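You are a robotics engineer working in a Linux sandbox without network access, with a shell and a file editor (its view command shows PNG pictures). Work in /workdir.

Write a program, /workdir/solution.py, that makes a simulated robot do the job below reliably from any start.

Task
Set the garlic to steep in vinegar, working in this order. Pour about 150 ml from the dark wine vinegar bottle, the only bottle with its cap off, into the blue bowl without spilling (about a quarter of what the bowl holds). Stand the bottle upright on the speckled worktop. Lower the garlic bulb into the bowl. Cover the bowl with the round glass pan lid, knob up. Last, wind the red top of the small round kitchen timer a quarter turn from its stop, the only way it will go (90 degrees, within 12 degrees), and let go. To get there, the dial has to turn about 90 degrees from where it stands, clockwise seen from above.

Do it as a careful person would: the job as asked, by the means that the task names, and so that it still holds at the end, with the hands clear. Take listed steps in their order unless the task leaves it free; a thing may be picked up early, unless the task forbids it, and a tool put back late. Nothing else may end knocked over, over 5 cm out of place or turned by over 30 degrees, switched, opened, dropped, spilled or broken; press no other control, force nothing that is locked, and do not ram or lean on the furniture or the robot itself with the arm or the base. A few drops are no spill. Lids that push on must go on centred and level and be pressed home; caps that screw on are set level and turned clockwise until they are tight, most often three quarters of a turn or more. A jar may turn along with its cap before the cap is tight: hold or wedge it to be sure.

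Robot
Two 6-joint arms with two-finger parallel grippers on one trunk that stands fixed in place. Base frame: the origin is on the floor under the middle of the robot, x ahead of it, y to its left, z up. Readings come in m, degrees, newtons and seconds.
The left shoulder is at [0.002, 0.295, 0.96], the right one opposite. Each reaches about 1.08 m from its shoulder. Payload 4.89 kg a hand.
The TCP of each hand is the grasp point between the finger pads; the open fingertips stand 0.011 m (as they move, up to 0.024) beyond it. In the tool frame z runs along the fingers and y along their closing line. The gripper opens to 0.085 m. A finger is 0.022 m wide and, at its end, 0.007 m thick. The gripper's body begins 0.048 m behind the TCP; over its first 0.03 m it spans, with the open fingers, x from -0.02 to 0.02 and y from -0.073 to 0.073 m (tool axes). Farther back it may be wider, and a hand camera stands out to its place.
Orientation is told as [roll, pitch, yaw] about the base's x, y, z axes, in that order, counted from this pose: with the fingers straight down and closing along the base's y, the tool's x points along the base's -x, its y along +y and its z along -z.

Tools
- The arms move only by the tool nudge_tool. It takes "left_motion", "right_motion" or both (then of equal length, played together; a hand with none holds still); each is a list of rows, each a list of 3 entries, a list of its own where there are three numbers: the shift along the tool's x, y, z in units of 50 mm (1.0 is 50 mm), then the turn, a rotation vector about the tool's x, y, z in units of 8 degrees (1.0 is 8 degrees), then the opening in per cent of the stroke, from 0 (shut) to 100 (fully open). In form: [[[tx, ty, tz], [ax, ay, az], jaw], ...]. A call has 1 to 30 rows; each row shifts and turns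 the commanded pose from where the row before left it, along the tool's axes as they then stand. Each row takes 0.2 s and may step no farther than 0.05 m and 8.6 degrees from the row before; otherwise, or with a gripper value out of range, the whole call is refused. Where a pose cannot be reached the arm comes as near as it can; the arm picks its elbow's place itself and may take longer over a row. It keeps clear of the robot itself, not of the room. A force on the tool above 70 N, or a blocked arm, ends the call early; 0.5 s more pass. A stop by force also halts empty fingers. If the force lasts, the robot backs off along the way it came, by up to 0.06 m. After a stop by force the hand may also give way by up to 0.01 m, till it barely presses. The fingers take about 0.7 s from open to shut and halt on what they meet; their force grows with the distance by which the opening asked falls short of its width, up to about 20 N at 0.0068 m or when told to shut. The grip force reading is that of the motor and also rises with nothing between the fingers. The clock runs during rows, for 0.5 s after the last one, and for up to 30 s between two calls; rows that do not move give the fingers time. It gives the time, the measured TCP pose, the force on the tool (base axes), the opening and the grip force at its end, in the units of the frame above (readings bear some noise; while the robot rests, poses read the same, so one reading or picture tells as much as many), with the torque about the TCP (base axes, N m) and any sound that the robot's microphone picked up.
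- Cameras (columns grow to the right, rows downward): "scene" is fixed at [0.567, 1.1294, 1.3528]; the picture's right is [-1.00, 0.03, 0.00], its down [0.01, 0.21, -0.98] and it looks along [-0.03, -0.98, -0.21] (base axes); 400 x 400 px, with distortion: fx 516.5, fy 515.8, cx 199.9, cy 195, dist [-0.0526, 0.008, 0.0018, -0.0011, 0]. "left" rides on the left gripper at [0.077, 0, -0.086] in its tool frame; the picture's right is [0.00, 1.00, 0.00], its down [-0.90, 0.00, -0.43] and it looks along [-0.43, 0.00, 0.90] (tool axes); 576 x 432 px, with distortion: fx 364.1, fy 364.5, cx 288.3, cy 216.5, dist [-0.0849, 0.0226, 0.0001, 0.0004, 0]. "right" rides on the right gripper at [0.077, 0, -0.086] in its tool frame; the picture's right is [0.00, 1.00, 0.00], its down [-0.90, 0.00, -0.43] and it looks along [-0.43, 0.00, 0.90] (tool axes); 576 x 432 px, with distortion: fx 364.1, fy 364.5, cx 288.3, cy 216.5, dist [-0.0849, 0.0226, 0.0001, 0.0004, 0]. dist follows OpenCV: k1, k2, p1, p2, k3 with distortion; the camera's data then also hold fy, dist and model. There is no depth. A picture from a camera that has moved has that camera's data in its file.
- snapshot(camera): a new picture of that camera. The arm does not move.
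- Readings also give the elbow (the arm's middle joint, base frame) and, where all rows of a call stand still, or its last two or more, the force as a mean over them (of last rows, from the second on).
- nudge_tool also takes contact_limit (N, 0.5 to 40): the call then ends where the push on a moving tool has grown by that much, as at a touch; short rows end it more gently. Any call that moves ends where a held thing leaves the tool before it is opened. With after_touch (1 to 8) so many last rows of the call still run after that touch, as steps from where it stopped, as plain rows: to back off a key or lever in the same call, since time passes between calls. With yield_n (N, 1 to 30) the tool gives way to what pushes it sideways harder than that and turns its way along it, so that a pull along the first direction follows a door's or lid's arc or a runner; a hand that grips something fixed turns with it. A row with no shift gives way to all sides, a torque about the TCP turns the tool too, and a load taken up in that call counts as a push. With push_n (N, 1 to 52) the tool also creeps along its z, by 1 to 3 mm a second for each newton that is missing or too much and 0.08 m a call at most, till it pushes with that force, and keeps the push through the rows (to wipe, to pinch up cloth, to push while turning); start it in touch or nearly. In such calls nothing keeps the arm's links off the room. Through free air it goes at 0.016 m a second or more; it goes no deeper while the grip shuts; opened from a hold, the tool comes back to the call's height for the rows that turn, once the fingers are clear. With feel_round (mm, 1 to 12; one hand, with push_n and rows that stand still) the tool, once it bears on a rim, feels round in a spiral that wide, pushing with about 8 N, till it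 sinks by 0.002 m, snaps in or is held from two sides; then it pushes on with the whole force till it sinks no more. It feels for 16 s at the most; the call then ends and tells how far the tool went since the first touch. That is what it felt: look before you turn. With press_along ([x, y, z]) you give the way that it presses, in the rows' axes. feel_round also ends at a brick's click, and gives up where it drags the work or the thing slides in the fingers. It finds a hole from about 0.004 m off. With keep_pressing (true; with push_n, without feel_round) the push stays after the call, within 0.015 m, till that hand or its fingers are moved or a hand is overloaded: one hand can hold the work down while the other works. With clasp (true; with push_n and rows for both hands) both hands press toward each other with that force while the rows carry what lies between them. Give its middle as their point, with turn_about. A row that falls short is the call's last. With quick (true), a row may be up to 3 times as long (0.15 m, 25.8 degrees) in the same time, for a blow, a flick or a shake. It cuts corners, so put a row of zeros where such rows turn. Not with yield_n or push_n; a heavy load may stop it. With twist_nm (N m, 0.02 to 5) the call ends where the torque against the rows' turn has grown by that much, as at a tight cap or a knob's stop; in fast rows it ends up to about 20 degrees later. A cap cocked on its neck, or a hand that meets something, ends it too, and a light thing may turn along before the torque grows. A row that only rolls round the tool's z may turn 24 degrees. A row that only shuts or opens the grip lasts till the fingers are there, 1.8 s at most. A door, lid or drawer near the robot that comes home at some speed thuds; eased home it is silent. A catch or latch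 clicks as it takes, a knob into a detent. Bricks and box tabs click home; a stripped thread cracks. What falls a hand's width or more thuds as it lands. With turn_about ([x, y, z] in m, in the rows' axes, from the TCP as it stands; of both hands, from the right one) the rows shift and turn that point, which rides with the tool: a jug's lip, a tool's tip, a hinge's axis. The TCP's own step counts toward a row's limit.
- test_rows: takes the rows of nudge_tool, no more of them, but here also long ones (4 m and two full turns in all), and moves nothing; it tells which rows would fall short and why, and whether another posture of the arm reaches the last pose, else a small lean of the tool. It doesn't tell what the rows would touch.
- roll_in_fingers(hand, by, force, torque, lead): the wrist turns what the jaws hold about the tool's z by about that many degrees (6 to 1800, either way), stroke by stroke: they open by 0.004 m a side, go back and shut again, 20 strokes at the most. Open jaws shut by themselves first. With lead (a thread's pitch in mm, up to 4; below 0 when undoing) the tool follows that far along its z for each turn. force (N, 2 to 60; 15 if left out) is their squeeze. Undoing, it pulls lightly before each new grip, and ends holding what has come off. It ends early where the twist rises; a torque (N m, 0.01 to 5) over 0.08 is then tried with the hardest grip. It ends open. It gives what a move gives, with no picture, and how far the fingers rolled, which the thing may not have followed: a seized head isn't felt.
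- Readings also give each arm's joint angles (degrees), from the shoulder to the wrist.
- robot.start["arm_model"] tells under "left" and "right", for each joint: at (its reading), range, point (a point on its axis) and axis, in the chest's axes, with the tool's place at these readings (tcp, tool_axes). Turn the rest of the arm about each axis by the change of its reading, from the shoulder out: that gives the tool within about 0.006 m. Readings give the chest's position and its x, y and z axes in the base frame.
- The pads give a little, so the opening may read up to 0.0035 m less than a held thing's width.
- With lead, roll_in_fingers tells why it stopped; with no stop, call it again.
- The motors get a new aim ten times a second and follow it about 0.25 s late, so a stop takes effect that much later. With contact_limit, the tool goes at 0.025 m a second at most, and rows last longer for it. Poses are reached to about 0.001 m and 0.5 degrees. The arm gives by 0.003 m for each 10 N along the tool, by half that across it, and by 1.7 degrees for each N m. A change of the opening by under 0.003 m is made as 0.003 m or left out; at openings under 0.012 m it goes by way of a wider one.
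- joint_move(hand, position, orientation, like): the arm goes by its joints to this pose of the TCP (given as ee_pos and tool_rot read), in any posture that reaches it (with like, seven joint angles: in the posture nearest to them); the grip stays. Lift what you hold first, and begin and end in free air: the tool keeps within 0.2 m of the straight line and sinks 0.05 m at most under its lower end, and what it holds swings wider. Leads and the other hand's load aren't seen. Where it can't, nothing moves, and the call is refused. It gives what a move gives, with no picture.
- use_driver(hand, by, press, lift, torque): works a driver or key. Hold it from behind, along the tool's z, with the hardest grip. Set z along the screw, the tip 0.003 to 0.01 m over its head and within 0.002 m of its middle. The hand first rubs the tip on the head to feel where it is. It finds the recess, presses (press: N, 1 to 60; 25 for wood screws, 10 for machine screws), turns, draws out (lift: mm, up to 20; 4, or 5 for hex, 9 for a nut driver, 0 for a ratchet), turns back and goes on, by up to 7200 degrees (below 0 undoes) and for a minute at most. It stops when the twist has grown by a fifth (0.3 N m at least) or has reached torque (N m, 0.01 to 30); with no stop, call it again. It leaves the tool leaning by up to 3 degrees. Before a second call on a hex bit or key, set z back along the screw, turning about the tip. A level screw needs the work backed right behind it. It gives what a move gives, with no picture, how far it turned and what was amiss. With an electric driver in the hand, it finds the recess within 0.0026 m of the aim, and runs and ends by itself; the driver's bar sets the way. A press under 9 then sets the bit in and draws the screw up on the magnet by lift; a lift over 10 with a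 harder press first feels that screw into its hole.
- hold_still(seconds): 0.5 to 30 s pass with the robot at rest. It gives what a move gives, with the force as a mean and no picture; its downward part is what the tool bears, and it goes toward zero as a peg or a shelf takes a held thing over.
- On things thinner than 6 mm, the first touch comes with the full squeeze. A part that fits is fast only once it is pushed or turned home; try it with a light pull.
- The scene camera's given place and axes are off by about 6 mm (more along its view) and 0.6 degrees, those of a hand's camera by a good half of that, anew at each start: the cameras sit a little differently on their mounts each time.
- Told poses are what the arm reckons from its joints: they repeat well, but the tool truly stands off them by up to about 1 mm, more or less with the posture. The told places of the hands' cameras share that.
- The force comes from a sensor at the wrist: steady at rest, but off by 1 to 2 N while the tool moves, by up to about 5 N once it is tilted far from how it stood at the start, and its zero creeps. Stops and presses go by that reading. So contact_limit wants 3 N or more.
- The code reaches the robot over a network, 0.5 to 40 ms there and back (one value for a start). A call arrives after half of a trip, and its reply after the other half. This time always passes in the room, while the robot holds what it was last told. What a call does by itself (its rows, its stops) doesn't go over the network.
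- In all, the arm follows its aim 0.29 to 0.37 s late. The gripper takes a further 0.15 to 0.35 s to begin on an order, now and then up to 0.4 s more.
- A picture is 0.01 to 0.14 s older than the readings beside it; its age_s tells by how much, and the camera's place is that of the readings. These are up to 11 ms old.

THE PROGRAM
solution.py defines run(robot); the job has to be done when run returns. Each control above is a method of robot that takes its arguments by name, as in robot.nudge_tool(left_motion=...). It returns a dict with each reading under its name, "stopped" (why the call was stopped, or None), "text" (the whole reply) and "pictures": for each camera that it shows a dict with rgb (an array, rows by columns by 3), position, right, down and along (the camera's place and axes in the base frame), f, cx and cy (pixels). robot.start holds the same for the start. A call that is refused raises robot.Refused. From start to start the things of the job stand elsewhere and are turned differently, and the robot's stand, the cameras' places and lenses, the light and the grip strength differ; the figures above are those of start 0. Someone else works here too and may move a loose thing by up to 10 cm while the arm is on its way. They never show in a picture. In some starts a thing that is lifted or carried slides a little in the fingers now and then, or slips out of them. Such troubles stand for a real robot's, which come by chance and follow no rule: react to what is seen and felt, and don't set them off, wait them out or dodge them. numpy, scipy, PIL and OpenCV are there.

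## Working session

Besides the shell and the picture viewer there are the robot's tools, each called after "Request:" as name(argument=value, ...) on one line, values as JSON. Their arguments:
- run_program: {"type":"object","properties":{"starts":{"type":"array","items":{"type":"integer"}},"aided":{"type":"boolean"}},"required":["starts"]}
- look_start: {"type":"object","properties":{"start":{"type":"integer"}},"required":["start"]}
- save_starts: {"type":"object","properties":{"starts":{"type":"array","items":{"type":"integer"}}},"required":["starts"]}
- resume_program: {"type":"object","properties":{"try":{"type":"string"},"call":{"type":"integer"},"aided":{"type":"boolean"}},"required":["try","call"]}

Start 0 reads:
time: 0.0
left_ee_pos: [0.3656, 0.1305, 1.2748]
left_tool_rot: [0.0, 0.1, 0.1]
left_contact_force: [0.0, 0.0, 0.0]
left_moment: [0.0, 0.0, 0.0]
left_opening: 0.0853
left_finger_force: 0.1
left_joint angles: [24.8, -9.2, 0.0, 78.6, 69.4, 89.9, 25.0]
left_elbow: [-0.004, 0.4419, 1.38]
right_ee_pos: [0.3478, -0.1723, 1.3156]
right_tool_rot: [0.1, 0.0, 0.0]
right_contact_force: [0.0, 0.0, 0.0]
right_moment: [0.0, 0.0, 0.0]
right_opening: 0.0853
right_finger_force: 0.0
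right_joint angles: [20.0, -12.5, 0.0, 74.7, 62.3, 89.9, 20.0]
right_elbow: [-0.0289, -0.4449, 1.375]
chest position: [-0.0001, -0.0001, 0.96]
chest axes: [[1.0, 0.0, 0.0], [0.0, 1.0, 0.0], [0.0, 0.0, 1.0]]
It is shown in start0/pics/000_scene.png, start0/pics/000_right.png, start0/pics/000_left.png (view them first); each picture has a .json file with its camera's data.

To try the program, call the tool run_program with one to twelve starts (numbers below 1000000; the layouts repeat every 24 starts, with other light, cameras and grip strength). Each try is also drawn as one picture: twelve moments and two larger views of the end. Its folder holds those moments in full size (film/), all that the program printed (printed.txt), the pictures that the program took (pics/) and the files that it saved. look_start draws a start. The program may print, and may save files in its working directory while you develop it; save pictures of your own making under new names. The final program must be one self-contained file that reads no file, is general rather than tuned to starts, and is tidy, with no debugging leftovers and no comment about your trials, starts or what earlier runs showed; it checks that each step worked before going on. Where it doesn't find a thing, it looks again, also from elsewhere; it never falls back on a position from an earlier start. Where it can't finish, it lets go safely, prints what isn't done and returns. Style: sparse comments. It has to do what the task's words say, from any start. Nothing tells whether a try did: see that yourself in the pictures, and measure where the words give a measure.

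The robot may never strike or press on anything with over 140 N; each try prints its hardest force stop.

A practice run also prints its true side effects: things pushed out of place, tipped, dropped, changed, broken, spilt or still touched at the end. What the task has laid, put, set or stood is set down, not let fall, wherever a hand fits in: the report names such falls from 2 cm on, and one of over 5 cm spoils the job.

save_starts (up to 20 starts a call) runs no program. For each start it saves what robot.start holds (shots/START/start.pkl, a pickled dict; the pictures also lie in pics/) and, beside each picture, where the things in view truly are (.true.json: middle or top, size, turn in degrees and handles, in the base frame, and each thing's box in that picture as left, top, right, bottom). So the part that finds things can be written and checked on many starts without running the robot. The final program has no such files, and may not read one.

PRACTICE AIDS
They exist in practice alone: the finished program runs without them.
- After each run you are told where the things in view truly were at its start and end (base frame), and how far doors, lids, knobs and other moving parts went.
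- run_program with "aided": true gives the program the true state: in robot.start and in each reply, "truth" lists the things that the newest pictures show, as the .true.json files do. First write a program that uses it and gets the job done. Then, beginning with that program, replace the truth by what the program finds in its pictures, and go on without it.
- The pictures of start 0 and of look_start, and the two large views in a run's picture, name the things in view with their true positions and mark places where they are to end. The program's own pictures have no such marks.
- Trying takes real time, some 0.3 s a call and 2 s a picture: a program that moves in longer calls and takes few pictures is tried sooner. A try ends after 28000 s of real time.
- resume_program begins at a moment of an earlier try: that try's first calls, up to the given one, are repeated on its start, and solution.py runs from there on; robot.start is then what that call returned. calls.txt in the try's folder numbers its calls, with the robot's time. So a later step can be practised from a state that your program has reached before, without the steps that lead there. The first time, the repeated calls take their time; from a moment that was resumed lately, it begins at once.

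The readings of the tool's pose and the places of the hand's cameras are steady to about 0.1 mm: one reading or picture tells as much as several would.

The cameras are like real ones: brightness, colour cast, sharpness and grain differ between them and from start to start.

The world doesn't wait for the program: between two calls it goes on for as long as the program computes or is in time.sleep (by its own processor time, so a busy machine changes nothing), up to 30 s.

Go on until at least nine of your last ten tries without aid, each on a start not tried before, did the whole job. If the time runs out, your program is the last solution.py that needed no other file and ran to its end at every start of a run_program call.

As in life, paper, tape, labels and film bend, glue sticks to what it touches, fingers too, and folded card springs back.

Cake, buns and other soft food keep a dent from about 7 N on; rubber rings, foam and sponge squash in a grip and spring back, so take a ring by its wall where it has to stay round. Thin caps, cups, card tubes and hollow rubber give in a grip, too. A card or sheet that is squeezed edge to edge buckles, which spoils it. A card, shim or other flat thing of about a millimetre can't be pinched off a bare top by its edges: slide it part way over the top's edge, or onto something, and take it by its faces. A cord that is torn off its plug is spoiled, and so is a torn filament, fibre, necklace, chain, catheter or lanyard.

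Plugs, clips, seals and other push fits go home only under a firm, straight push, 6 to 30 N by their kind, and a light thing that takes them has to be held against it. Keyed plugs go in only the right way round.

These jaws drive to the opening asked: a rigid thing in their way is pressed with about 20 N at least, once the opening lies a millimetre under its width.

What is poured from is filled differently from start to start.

```bash
cd /workdir; ls -laR . | head -50; cat start0/pics/*.json; nproc; free -g; python3 -c "import cv2, scipy, numpy; print(cv2.__version__, scipy.__version__, numpy.__version__)"
```

```text
.:
total 16
drwxr-xr-x  4 agent agent 4096 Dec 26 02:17 .
drwxr-xr-x 22 root  root  4096 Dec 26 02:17 ..
drwxr-xr-x  2 agent agent 4096 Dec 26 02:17 pics
drwxr-xr-x  3 agent agent 4096 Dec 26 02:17 start0

./pics:
total 8
drwxr-xr-x 2 agent agent 4096 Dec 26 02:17 .
drwxr-xr-x 4 agent agent 4096 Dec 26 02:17 ..

./start0:
total 12
drwxr-xr-x 3 agent agent 4096 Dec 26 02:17 .
drwxr-xr-x 4 agent agent 4096 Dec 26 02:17 ..
drwxr-xr-x 2 agent agent 4096 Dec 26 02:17 pics

./start0/pics:
total 1000
drwxr-xr-x 2 agent agent   4096 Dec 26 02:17 .
drwxr-xr-x 3 agent agent   4096 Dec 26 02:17 ..
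-rw-r--r-- 1 agent agent    270 Jan  1  1970 000_left.json
-rw-r--r-- 1 agent agent 379344 Jan  1  1970 000_left.png
-rw-r--r-- 1 agent agent    273 Jan  1  1970 000_right.json
-rw-r--r-- 1 agent agent 388349 Jan  1  1970 000_right.png
-rw-r--r-- 1 agent agent    275 Jan  1  1970 000_scene.json
-rw-r--r-- 1 agent agent 230869 Jan  1  1970 000_scene.png
{"position": [0.2888, 0.1302, 1.3616], "right": [-0.0027, 1.0, -0.0012], "down": [0.9042, 0.003, 0.4272], "along": [0.4272, 0.0, -0.9042], "f": 364.1, "cx": 288.3, "cy": 216.5, "fy": 364.5, "dist": [-0.0849, 0.0226, 0.0001, 0.0004, 0], "model": "radial", "age_s": 0.022}{"position": [0.2703, -0.1723, 1.4004], "right": [0.0001, 1.0, 0.0011], "down": [0.9029, -0.0006, 0.4298], "along": [0.4298, 0.001, -0.9029], "f": 364.1, "cx": 288.3, "cy": 216.5, "fy": 364.5, "dist": [-0.0849, 0.0226, 0.0001, 0.0004, 0], "model": "radial", "age_s": 0.042}{"position": [0.567, 1.1294, 1.3528], "right": [-0.9996, 0.0268, 0.0], "down": [0.0055, 0.2055, -0.9786], "along": [-0.0262, -0.9783, -0.2055], "f": 516.5, "cx": 199.9, "cy": 195.0, "fy": 515.8, "dist": [-0.0526, 0.008, 0.0018, -0.0011, 0], "model": "radial", "age_s": 0.015}2
               total        used        free      shared  buff/cache   available
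Mem:               3           0           3           0           0           3
Swap:              0           0           0
4.12.0 1.16.1 2.3.5
```

View /workdir/start0/pics/000_scene.png

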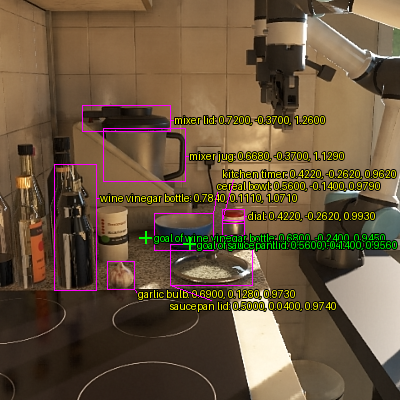

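View /workdir/start0/pics/000_right.png

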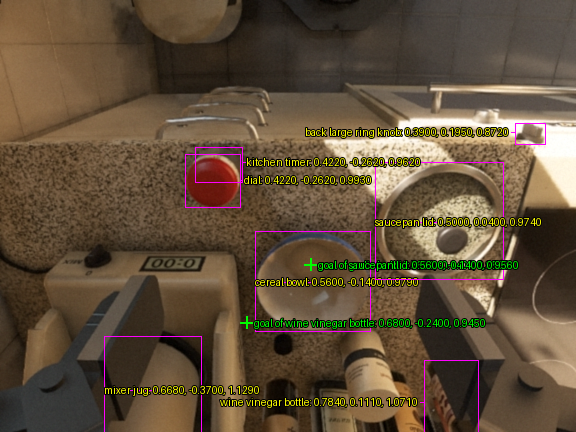

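View /workdir/start0/pics/000_left.png

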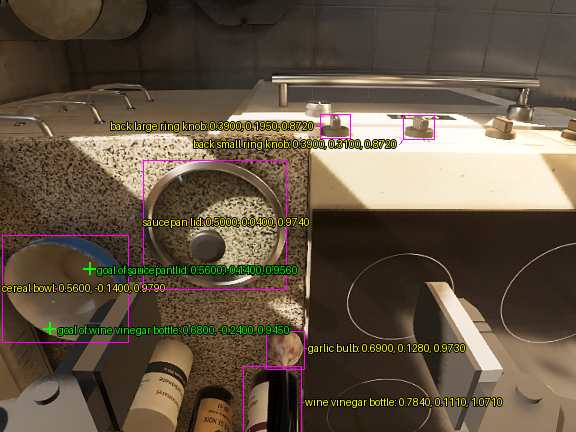

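Request:
save_starts(starts=[0,1,2,3,4,5,6,7,8,9,10,11,12,13,14,15,16,17,18,19])

```text
shots/0: start.pkl, pics/000_scene.true.json, pics/000_right.true.json, pics/000_left.true.json
shots/1: start.pkl, pics/000_scene.true.json, pics/000_right.true.json, pics/000_left.true.json
shots/2: start.pkl, pics/000_scene.true.json, pics/000_right.true.json, pics/000_left.true.json
shots/3: start.pkl, pics/000_scene.true.json, pics/000_right.true.json, pics/000_left.true.json
shots/4: start.pkl, pics/000_scene.true.json, pics/000_right.true.json, pics/000_left.true.json
shots/5: start.pkl, pics/000_scene.true.json, pics/000_right.true.json, pics/000_left.true.json
shots/6: start.pkl, pics/000_scene.true.json, pics/000_right.true.json, pics/000_left.true.json
shots/7: start.pkl, pics/000_scene.true.json, pics/000_right.true.json, pics/000_left.true.json
shots/8: start.pkl, pics/000_scene.true.json, pics/000_right.true.json, pics/000_left.true.json
shots/9: start.pkl, pics/000_scene.true.json, pics/000_right.true.json, pics/000_left.true.json
shots/10: start.pkl, pics/000_scene.true.json, pics/000_right.true.json, pics/000_left.true.json
shots/11: start.pkl, pics/000_scene.true.json, pics/000_right.true.json, pics/000_left.true.json
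shots/12: start.pkl, pics/000_scene.true.json, pics/000_right.true.json, pics/000_left.true.json
shots/13: start.pkl, pics/000_scene.true.json, pics/000_right.true.json, pics/000_left.true.json
shots/14: start.pkl, pics/000_scene.true.json, pics/000_right.true.json, pics/000_left.true.json
shots/15: start.pkl, pics/000_scene.true.json, pics/000_right.true.json, pics/000_left.true.json
shots/16: start.pkl, pics/000_scene.true.json, pics/000_right.true.json, pics/000_left.true.json
shots/17: start.pkl, pics/000_scene.true.json, pics/000_right.true.json, pics/000_left.true.json
shots/18: start.pkl, pics/000_scene.true.json, pics/000_right.true.json, pics/000_left.true.json
shots/19: start.pkl, pics/000_scene.true.json, pics/000_right.true.json, pics/000_left.true.json
```

```bash
cd /workdir; ls -R shots/0; cat shots/0/pics/*.true.json; python3 -c "
import pickle
s=pickle.load(open('shots/0/start.pkl','rb'))
for k,v in s.items():
    if k=='pictures':
        for c,p in v.items():
            print(c,{a:(b if a!='rgb' else b.shape) for a,b in p.items()})
    else: print(k,repr(v))
"
```

```text
shots/0:
pics
start.pkl

shots/0/pics:
000_left.json
000_left.png
000_left.true.json
000_right.json
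000_right.png
000_right.true.json
000_scene.json
000_scene.png
000_scene.true.json
{"time_s": 0.0, "things": [{"name": "wine vinegar bottle", "centre": [0.784, 0.111, 1.071], "size": [0.078, 0.078, 0.253], "yaw": -2.0, "tilt": 0, "foot_top_z": [0.945, 1.198], "box": [243, 366, 301, 443]}, {"name": "cereal bowl", "centre": [0.56, -0.14, 0.979], "size": [0.15, 0.148, 0.068], "yaw": -90.0, "tilt": 0, "foot_top_z": [0.945, 1.013], "box": [2, 235, 128, 342]}, {"name": "corner worktop", "top": [0.68, -0.24, 0.945], "size": [0.76, 0.56], "yaw": -90.0}, {"name": "garlic bulb", "centre": [0.69, 0.128, 0.973], "size": [0.054, 0.051, 0.056], "yaw": -85.0, "tilt": 0, "foot_top_z": [0.945, 1.001], "box": [266, 331, 304, 369]}, {"name": "saucepan lid", "centre": [0.5, 0.04, 0.974], "size": [0.18, 0.18, 0.058], "yaw": -90.0, "tilt": 0, "foot_top_z": [0.945, 1.003], "handles": [[0.5, 0.04, 0.997]], "box": [143, 160, 286, 289]}, {"name": "dial", "centre": [0.422, -0.262, 0.993], "moves": "turns", "axis": [0.0, 0.0, -1.0], "pivot": [0.422, -0.262, 0.984], "now": 0.0, "shut_open": [0.0, 355.0]}, {"name": "kitchen timer", "centre": [0.422, -0.262, 0.962], "size": [0.062, 0.062, 0.034], "yaw": -165.0, "tilt": 0, "foot_top_z": [0.945, 0.979]}, {"name": "back large ring knob", "centre": [0.39, 0.195, 0.872], "handles": [[0.38, 0.195, 0.872]], "moves": "turns", "axis": [1.0, 0.0, 0.0], "pivot": [0.4, 0.195, 0.872], "now": 0.0, "shut_open": [0.0, 150.0], "box": [320, 114, 350, 138]}, {"name": "mixer lid", "centre": [0.72, -0.37, 1.26], "size": [0.198, 0.249, 0.062], "yaw": -90.0, "tilt": 0, "foot_top_z": [1.229, 1.291]}, {"name": "mixer jug", "centre": [0.668, -0.37, 1.129], "size": [0.188, 0.236, 0.199], "yaw": -90.0, "tilt": 0, "foot_top_z": [1.03, 1.229]}, {"name": "back small ring knob", "centre":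 [0.39, 0.31, 0.872], "handles": [[0.38, 0.31, 0.872]], "moves": "turns", "axis": [1.0, 0.0, 0.0], "pivot": [0.4, 0.31, 0.872], "now": 0.0, "shut_open": [0.0, 150.0], "box": [403, 115, 434, 139]}]}{"time_s": 0.0, "things": [{"name": "wine vinegar bottle", "centre": [0.784, 0.111, 1.071], "size": [0.078, 0.078, 0.253], "yaw": -2.0, "tilt": 0, "foot_top_z": [0.945, 1.198], "box": [424, 360, 478, 441]}, {"name": "cereal bowl", "centre": [0.56, -0.14, 0.979], "size": [0.15, 0.148, 0.068], "yaw": -90.0, "tilt": 0, "foot_top_z": [0.945, 1.013], "box": [255, 231, 370, 331]}, {"name": "corner worktop", "top": [0.68, -0.24, 0.945], "size": [0.76, 0.56], "yaw": -90.0}, {"name": "garlic bulb", "centre": [0.69, 0.128, 0.973], "size": [0.054, 0.051, 0.056], "yaw": -85.0, "tilt": 0, "foot_top_z": [0.945, 1.001]}, {"name": "saucepan lid", "centre": [0.5, 0.04, 0.974], "size": [0.18, 0.18, 0.058], "yaw": -90.0, "tilt": 0, "foot_top_z": [0.945, 1.003], "handles": [[0.5, 0.04, 0.997]], "box": [375, 162, 503, 279]}, {"name": "dial", "centre": [0.422, -0.262, 0.993], "moves": "turns", "axis": [0.0, 0.0, -1.0], "pivot": [0.422, -0.262, 0.984], "now": 0.0, "shut_open": [0.0, 355.0], "box": [185, 154, 240, 207]}, {"name": "kitchen timer", "centre": [0.422, -0.262, 0.962], "size": [0.062, 0.062, 0.034], "yaw": -165.0, "tilt": 0, "foot_top_z": [0.945, 0.979], "box": [195, 147, 242, 182]}, {"name": "back large ring knob", "centre": [0.39, 0.195, 0.872], "handles": [[0.38, 0.195, 0.872]], "moves": "turns", "axis": [1.0, 0.0, 0.0], "pivot": [0.4, 0.195, 0.872], "now": 0.0, "shut_open": [0.0, 150.0], "box": [515, 123, 545, 144]}, {"name": "mixer lid", "centre": [0.72, -0.37, 1.26], "size": [0.198, 0.249, 0.062], "yaw": -90.0, "tilt": 0, "foot_top_z": [1.229, 1.291]}, {"name": "mixer jug", "centre":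 [0.668, -0.37, 1.129], "size": [0.188, 0.236, 0.199], "yaw": -90.0, "tilt": 0, "foot_top_z": [1.03, 1.229], "box": [104, 336, 201, 442]}, {"name": "back small ring knob", "centre": [0.39, 0.31, 0.872], "handles": [[0.38, 0.31, 0.872]], "moves": "turns", "axis": [1.0, 0.0, 0.0], "pivot": [0.4, 0.31, 0.872], "now": 0.0, "shut_open": [0.0, 150.0]}]}{"time_s": 0.0, "things": [{"name": "wine vinegar bottle", "centre": [0.784, 0.111, 1.071], "size": [0.078, 0.078, 0.253], "yaw": -2.0, "tilt": 0, "foot_top_z": [0.945, 1.198], "box": [54, 164, 96, 290]}, {"name": "cereal bowl", "centre": [0.56, -0.14, 0.979], "size": [0.15, 0.148, 0.068], "yaw": -90.0, "tilt": 0, "foot_top_z": [0.945, 1.013], "box": [154, 213, 213, 250]}, {"name": "corner worktop", "top": [0.68, -0.24, 0.945], "size": [0.76, 0.56], "yaw": -90.0}, {"name": "garlic bulb", "centre": [0.69, 0.128, 0.973], "size": [0.054, 0.051, 0.056], "yaw": -85.0, "tilt": 0, "foot_top_z": [0.945, 1.001], "box": [107, 261, 134, 289]}, {"name": "saucepan lid", "centre": [0.5, 0.04, 0.974], "size": [0.18, 0.18, 0.058], "yaw": -90.0, "tilt": 0, "foot_top_z": [0.945, 1.003], "handles": [[0.5, 0.04, 0.997]], "box": [170, 244, 252, 285]}, {"name": "dial", "centre": [0.422, -0.262, 0.993], "moves": "turns", "axis": [0.0, 0.0, -1.0], "pivot": [0.422, -0.262, 0.984], "now": 0.0, "shut_open": [0.0, 355.0], "box": [222, 209, 244, 223]}, {"name": "kitchen timer", "centre": [0.422, -0.262, 0.962], "size": [0.062, 0.062, 0.034], "yaw": -165.0, "tilt": 0, "foot_top_z": [0.945, 0.979], "box": [222, 220, 244, 235]}, {"name": "back large ring knob", "centre": [0.39, 0.195, 0.872], "handles": [[0.38, 0.195, 0.872]], "moves": "turns", "axis": [1.0, 0.0, 0.0], "pivot": [0.4, 0.195, 0.872], "now": 0.0, "shut_open": [0.0, 150.0]}, {"name": "mixer lid",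 "centre": [0.72, -0.37, 1.26], "size": [0.198, 0.249, 0.062], "yaw": -90.0, "tilt": 0, "foot_top_z": [1.229, 1.291], "box": [82, 105, 170, 131]}, {"name": "mixer jug", "centre": [0.668, -0.37, 1.129], "size": [0.188, 0.236, 0.199], "yaw": -90.0, "tilt": 0, "foot_top_z": [1.03, 1.229], "box": [103, 128, 185, 181]}, {"name": "back small ring knob", "centre": [0.39, 0.31, 0.872], "handles": [[0.38, 0.31, 0.872]], "moves": "turns", "axis": [1.0, 0.0, 0.0], "pivot": [0.4, 0.31, 0.872], "now": 0.0, "shut_open": [0.0, 150.0]}]}stopped None
text 'time: 0.0\nleft_ee_pos: [0.3656, 0.1305, 1.2748]\nleft_tool_rot: [0.0, 0.1, 0.1]\nleft_contact_force: [0.0, 0.0, 0.0]\nleft_moment: [0.0, 0.0, 0.0]\nleft_opening: 0.0853\nleft_finger_force: 0.1\nleft_joint angles: [24.8, -9.2, 0.0, 78.6, 69.4, 89.9, 25.0]\nleft_elbow: [-0.004, 0.4419, 1.38]\nright_ee_pos: [0.3478, -0.1723, 1.3156]\nright_tool_rot: [0.1, 0.0, 0.0]\nright_contact_force: [0.0, 0.0, 0.0]\nright_moment: [0.0, 0.0, 0.0]\nright_opening: 0.0853\nright_finger_force: 0.0\nright_joint angles: [20.0, -12.5, 0.0, 74.7, 62.3, 89.9, 20.0]\nright_elbow: [-0.0289, -0.4449, 1.375]\nchest position: [-0.0001, -0.0001, 0.96]\nchest axes: [[1.0, 0.0, 0.0], [0.0, 1.0, 0.0], [0.0, 0.0, 1.0]]'
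time 0.0
left_ee_pos [0.3656, 0.1305, 1.2748]
left_tool_rot [0.0, 0.1, 0.1]
left_contact_force [0.0, 0.0, 0.0]
left_moment [0.0, 0.0, 0.0]
left_opening 0.0853
left_finger_force 0.1
left_joint angles [24.8, -9.2, 0.0, 78.6, 69.4, 89.9, 25.0]
left_elbow [-0.004, 0.4419, 1.38]
right_ee_pos [0.3478, -0.1723, 1.3156]
right_tool_rot [0.1, 0.0, 0.0]
right_contact_force [0.0, 0.0, 0.0]
right_moment [0.0, 0.0, 0.0]
right_opening 0.0853
right_finger_force 0.0
right_joint angles [20.0, -12.5, 0.0, 74.7, 62.3, 89.9, 20.0]
right_elbow [-0.0289, -0.4449, 1.375]
chest position [-0.0001, -0.0001, 0.96]
chest axes [[1.0, 0.0, 0.0], [0.0, 1.0, 0.0], [0.0, 0.0, 1.0]]
scene {'position': array([0.567 , 1.1294, 1.3528]), 'right': array([-0.9996,  0.0268,  0.    ]), 'down': array([ 0.0055,  0.2055, -0.9786]), 'along': array([-0.0262, -0.9783, -0.2055]), 'f': 516.5, 'cx': 199.9, 'cy': 195.0, 'fy': 515.8, 'dist': array([-0.0526,  0.008 ,  0.0018, -0.0011,  0.    ]), 'model': 'radial', 'age_s': 0.015, 'rgb': (400, 400, 3)}
right {'position': array([ 0.2703, -0.1723,  1.4004]), 'right': array([1.0e-04, 1.0e+00, 1.1e-03]), 'down': array([ 9.029e-01, -6.000e-04,  4.298e-01]), 'along': array([ 0.4298,  0.001 , -0.9029]), 'f': 364.1, 'cx': 288.3, 'cy': 216.5, 'fy': 364.5, 'dist': array([-0.0849,  0.0226,  0.0001,  0.0004,  0.    ]), 'model': 'radial', 'age_s': 0.042, 'rgb': (432, 576, 3)}
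left {'position': array([0.2888, 0.1302, 1.3616]), 'right': array([-0.0027,  1.    , -0.0012]), 'down': array([0.9042, 0.003 , 0.4272]), 'along': array([ 0.4272,  0.    , -0.9042]), 'f': 364.1, 'cx': 288.3, 'cy': 216.5, 'fy': 364.5, 'dist': array([-0.0849,  0.0226,  0.0001,  0.0004,  0.    ]), 'model': 'radial', 'age_s': 0.022, 'rgb': (432, 576, 3)}
arm_model {'left': {'at': [24.84, -9.17, 0.0, 78.64, 69.36, 89.92, 24.98], 'range': [[-170.0, 170.0], [-95.0, 112.0], [0.0, 0.0], [2.0, 164.0], [-66.0, 273.0], [-170.0, 170.0], [-175.0, 175.0]], 'point': [[0.06, 0.42, 0.0], [0.002, 0.2948, 0.0], [0.002, 0.2948, 0.0], [-0.0044, 0.4421, 0.4196], [0.3287, 0.2879, 0.557], [0.2753, 0.1726, 0.557], [0.3658, 0.1306, 0.4569]], 'axis': [[0.0, 0.0, -1.0], [0.4202, 0.9074, 0.0], [0.0, 0.0, 0.0], [0.4202, 0.9074, 0.0], [-0.4202, -0.9074, 0.0], [0.9074, -0.4202, -0.0019], [0.0023, 0.0004, 1.0]], 'slides': [False, False, False, False, False, False, False], 'tcp': [0.3655, 0.1305, 0.3148], 'tool_axes': [[-1.0, -0.0023, 0.0023], [-0.0023, 1.0, -0.0004], [-0.0023, -0.0004, -1.0]]}, 'right': {'at': [20.01, -12.48, 0.0, 74.69, 62.27, 89.91, 20.04], 'range': [[-170.0, 170.0], [-95.0, 112.0], [0.0, 0.0], [2.0, 164.0], [-66.0, 273.0], [-170.0, 170.0], [-175.0, 175.0]], 'point': [[0.06, -0.42, 0.0], [0.0128, -0.2903, 0.0], [0.0128, -0.2903, 0.0], [-0.0287, -0.4448, 0.415], [0.2972, -0.3262, 0.5977], [0.2538, -0.2068, 0.5977], [0.3478, -0.1725, 0.4978]], 'axis': [[0.0, 0.0, 1.0], [-0.3421, 0.9397, 0.0], [0.0, 0.0, 0.0], [-0.3421, 0.9397, 0.0], [0.3421, -0.9397, 0.0], [-0.9397, -0.3421, -0.001], [0.0004, 0.0018, -1.0]], 'slides': [False, False, False, False, False, False, False], 'tcp': [0.3478, -0.1722, 0.3557], 'tool_axes': [[-1.0, 0.0006, -0.0004], [0.0006, 1.0, 0.0018], [0.0004, 0.0018, -1.0]]}}
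```

Request:
save_starts(starts=[20,21,22,23,24,25,26,27,28,29,30,31,32,33,34,35,36,37,38,39])

```text
shots/20: start.pkl, pics/000_scene.true.json, pics/000_right.true.json, pics/000_left.true.json
shots/21: start.pkl, pics/000_scene.true.json, pics/000_right.true.json, pics/000_left.true.json
shots/22: start.pkl, pics/000_scene.true.json, pics/000_right.true.json, pics/000_left.true.json
shots/23: start.pkl, pics/000_scene.true.json, pics/000_right.true.json, pics/000_left.true.json
shots/24: start.pkl, pics/000_scene.true.json, pics/000_right.true.json, pics/000_left.true.json
shots/25: start.pkl, pics/000_scene.true.json, pics/000_right.true.json, pics/000_left.true.json
shots/26: start.pkl, pics/000_scene.true.json, pics/000_right.true.json, pics/000_left.true.json
shots/27: start.pkl, pics/000_scene.true.json, pics/000_right.true.json, pics/000_left.true.json
shots/28: start.pkl, pics/000_scene.true.json, pics/000_right.true.json, pics/000_left.true.json
shots/29: start.pkl, pics/000_scene.true.json, pics/000_right.true.json, pics/000_left.true.json
shots/30: start.pkl, pics/000_scene.true.json, pics/000_right.true.json, pics/000_left.true.json
shots/31: start.pkl, pics/000_scene.true.json, pics/000_right.true.json, pics/000_left.true.json
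shots/32: start.pkl, pics/000_scene.true.json, pics/000_right.true.json, pics/000_left.true.json
shots/33: start.pkl, pics/000_scene.true.json, pics/000_right.true.json, pics/000_left.true.json
shots/34: start.pkl, pics/000_scene.true.json, pics/000_right.true.json, pics/000_left.true.json
shots/35: start.pkl, pics/000_scene.true.json, pics/000_right.true.json, pics/000_left.true.json
shots/36: start.pkl, pics/000_scene.true.json, pics/000_right.true.json, pics/000_left.true.json
shots/37: start.pkl, pics/000_scene.true.json, pics/000_right.true.json, pics/000_left.true.json
shots/38: start.pkl, pics/000_scene.true.json, pics/000_right.true.json, pics/000_left.true.json
shots/39: start.pkl, pics/000_scene.true.json, pics/000_right.true.json, pics/000_left.true.json
```

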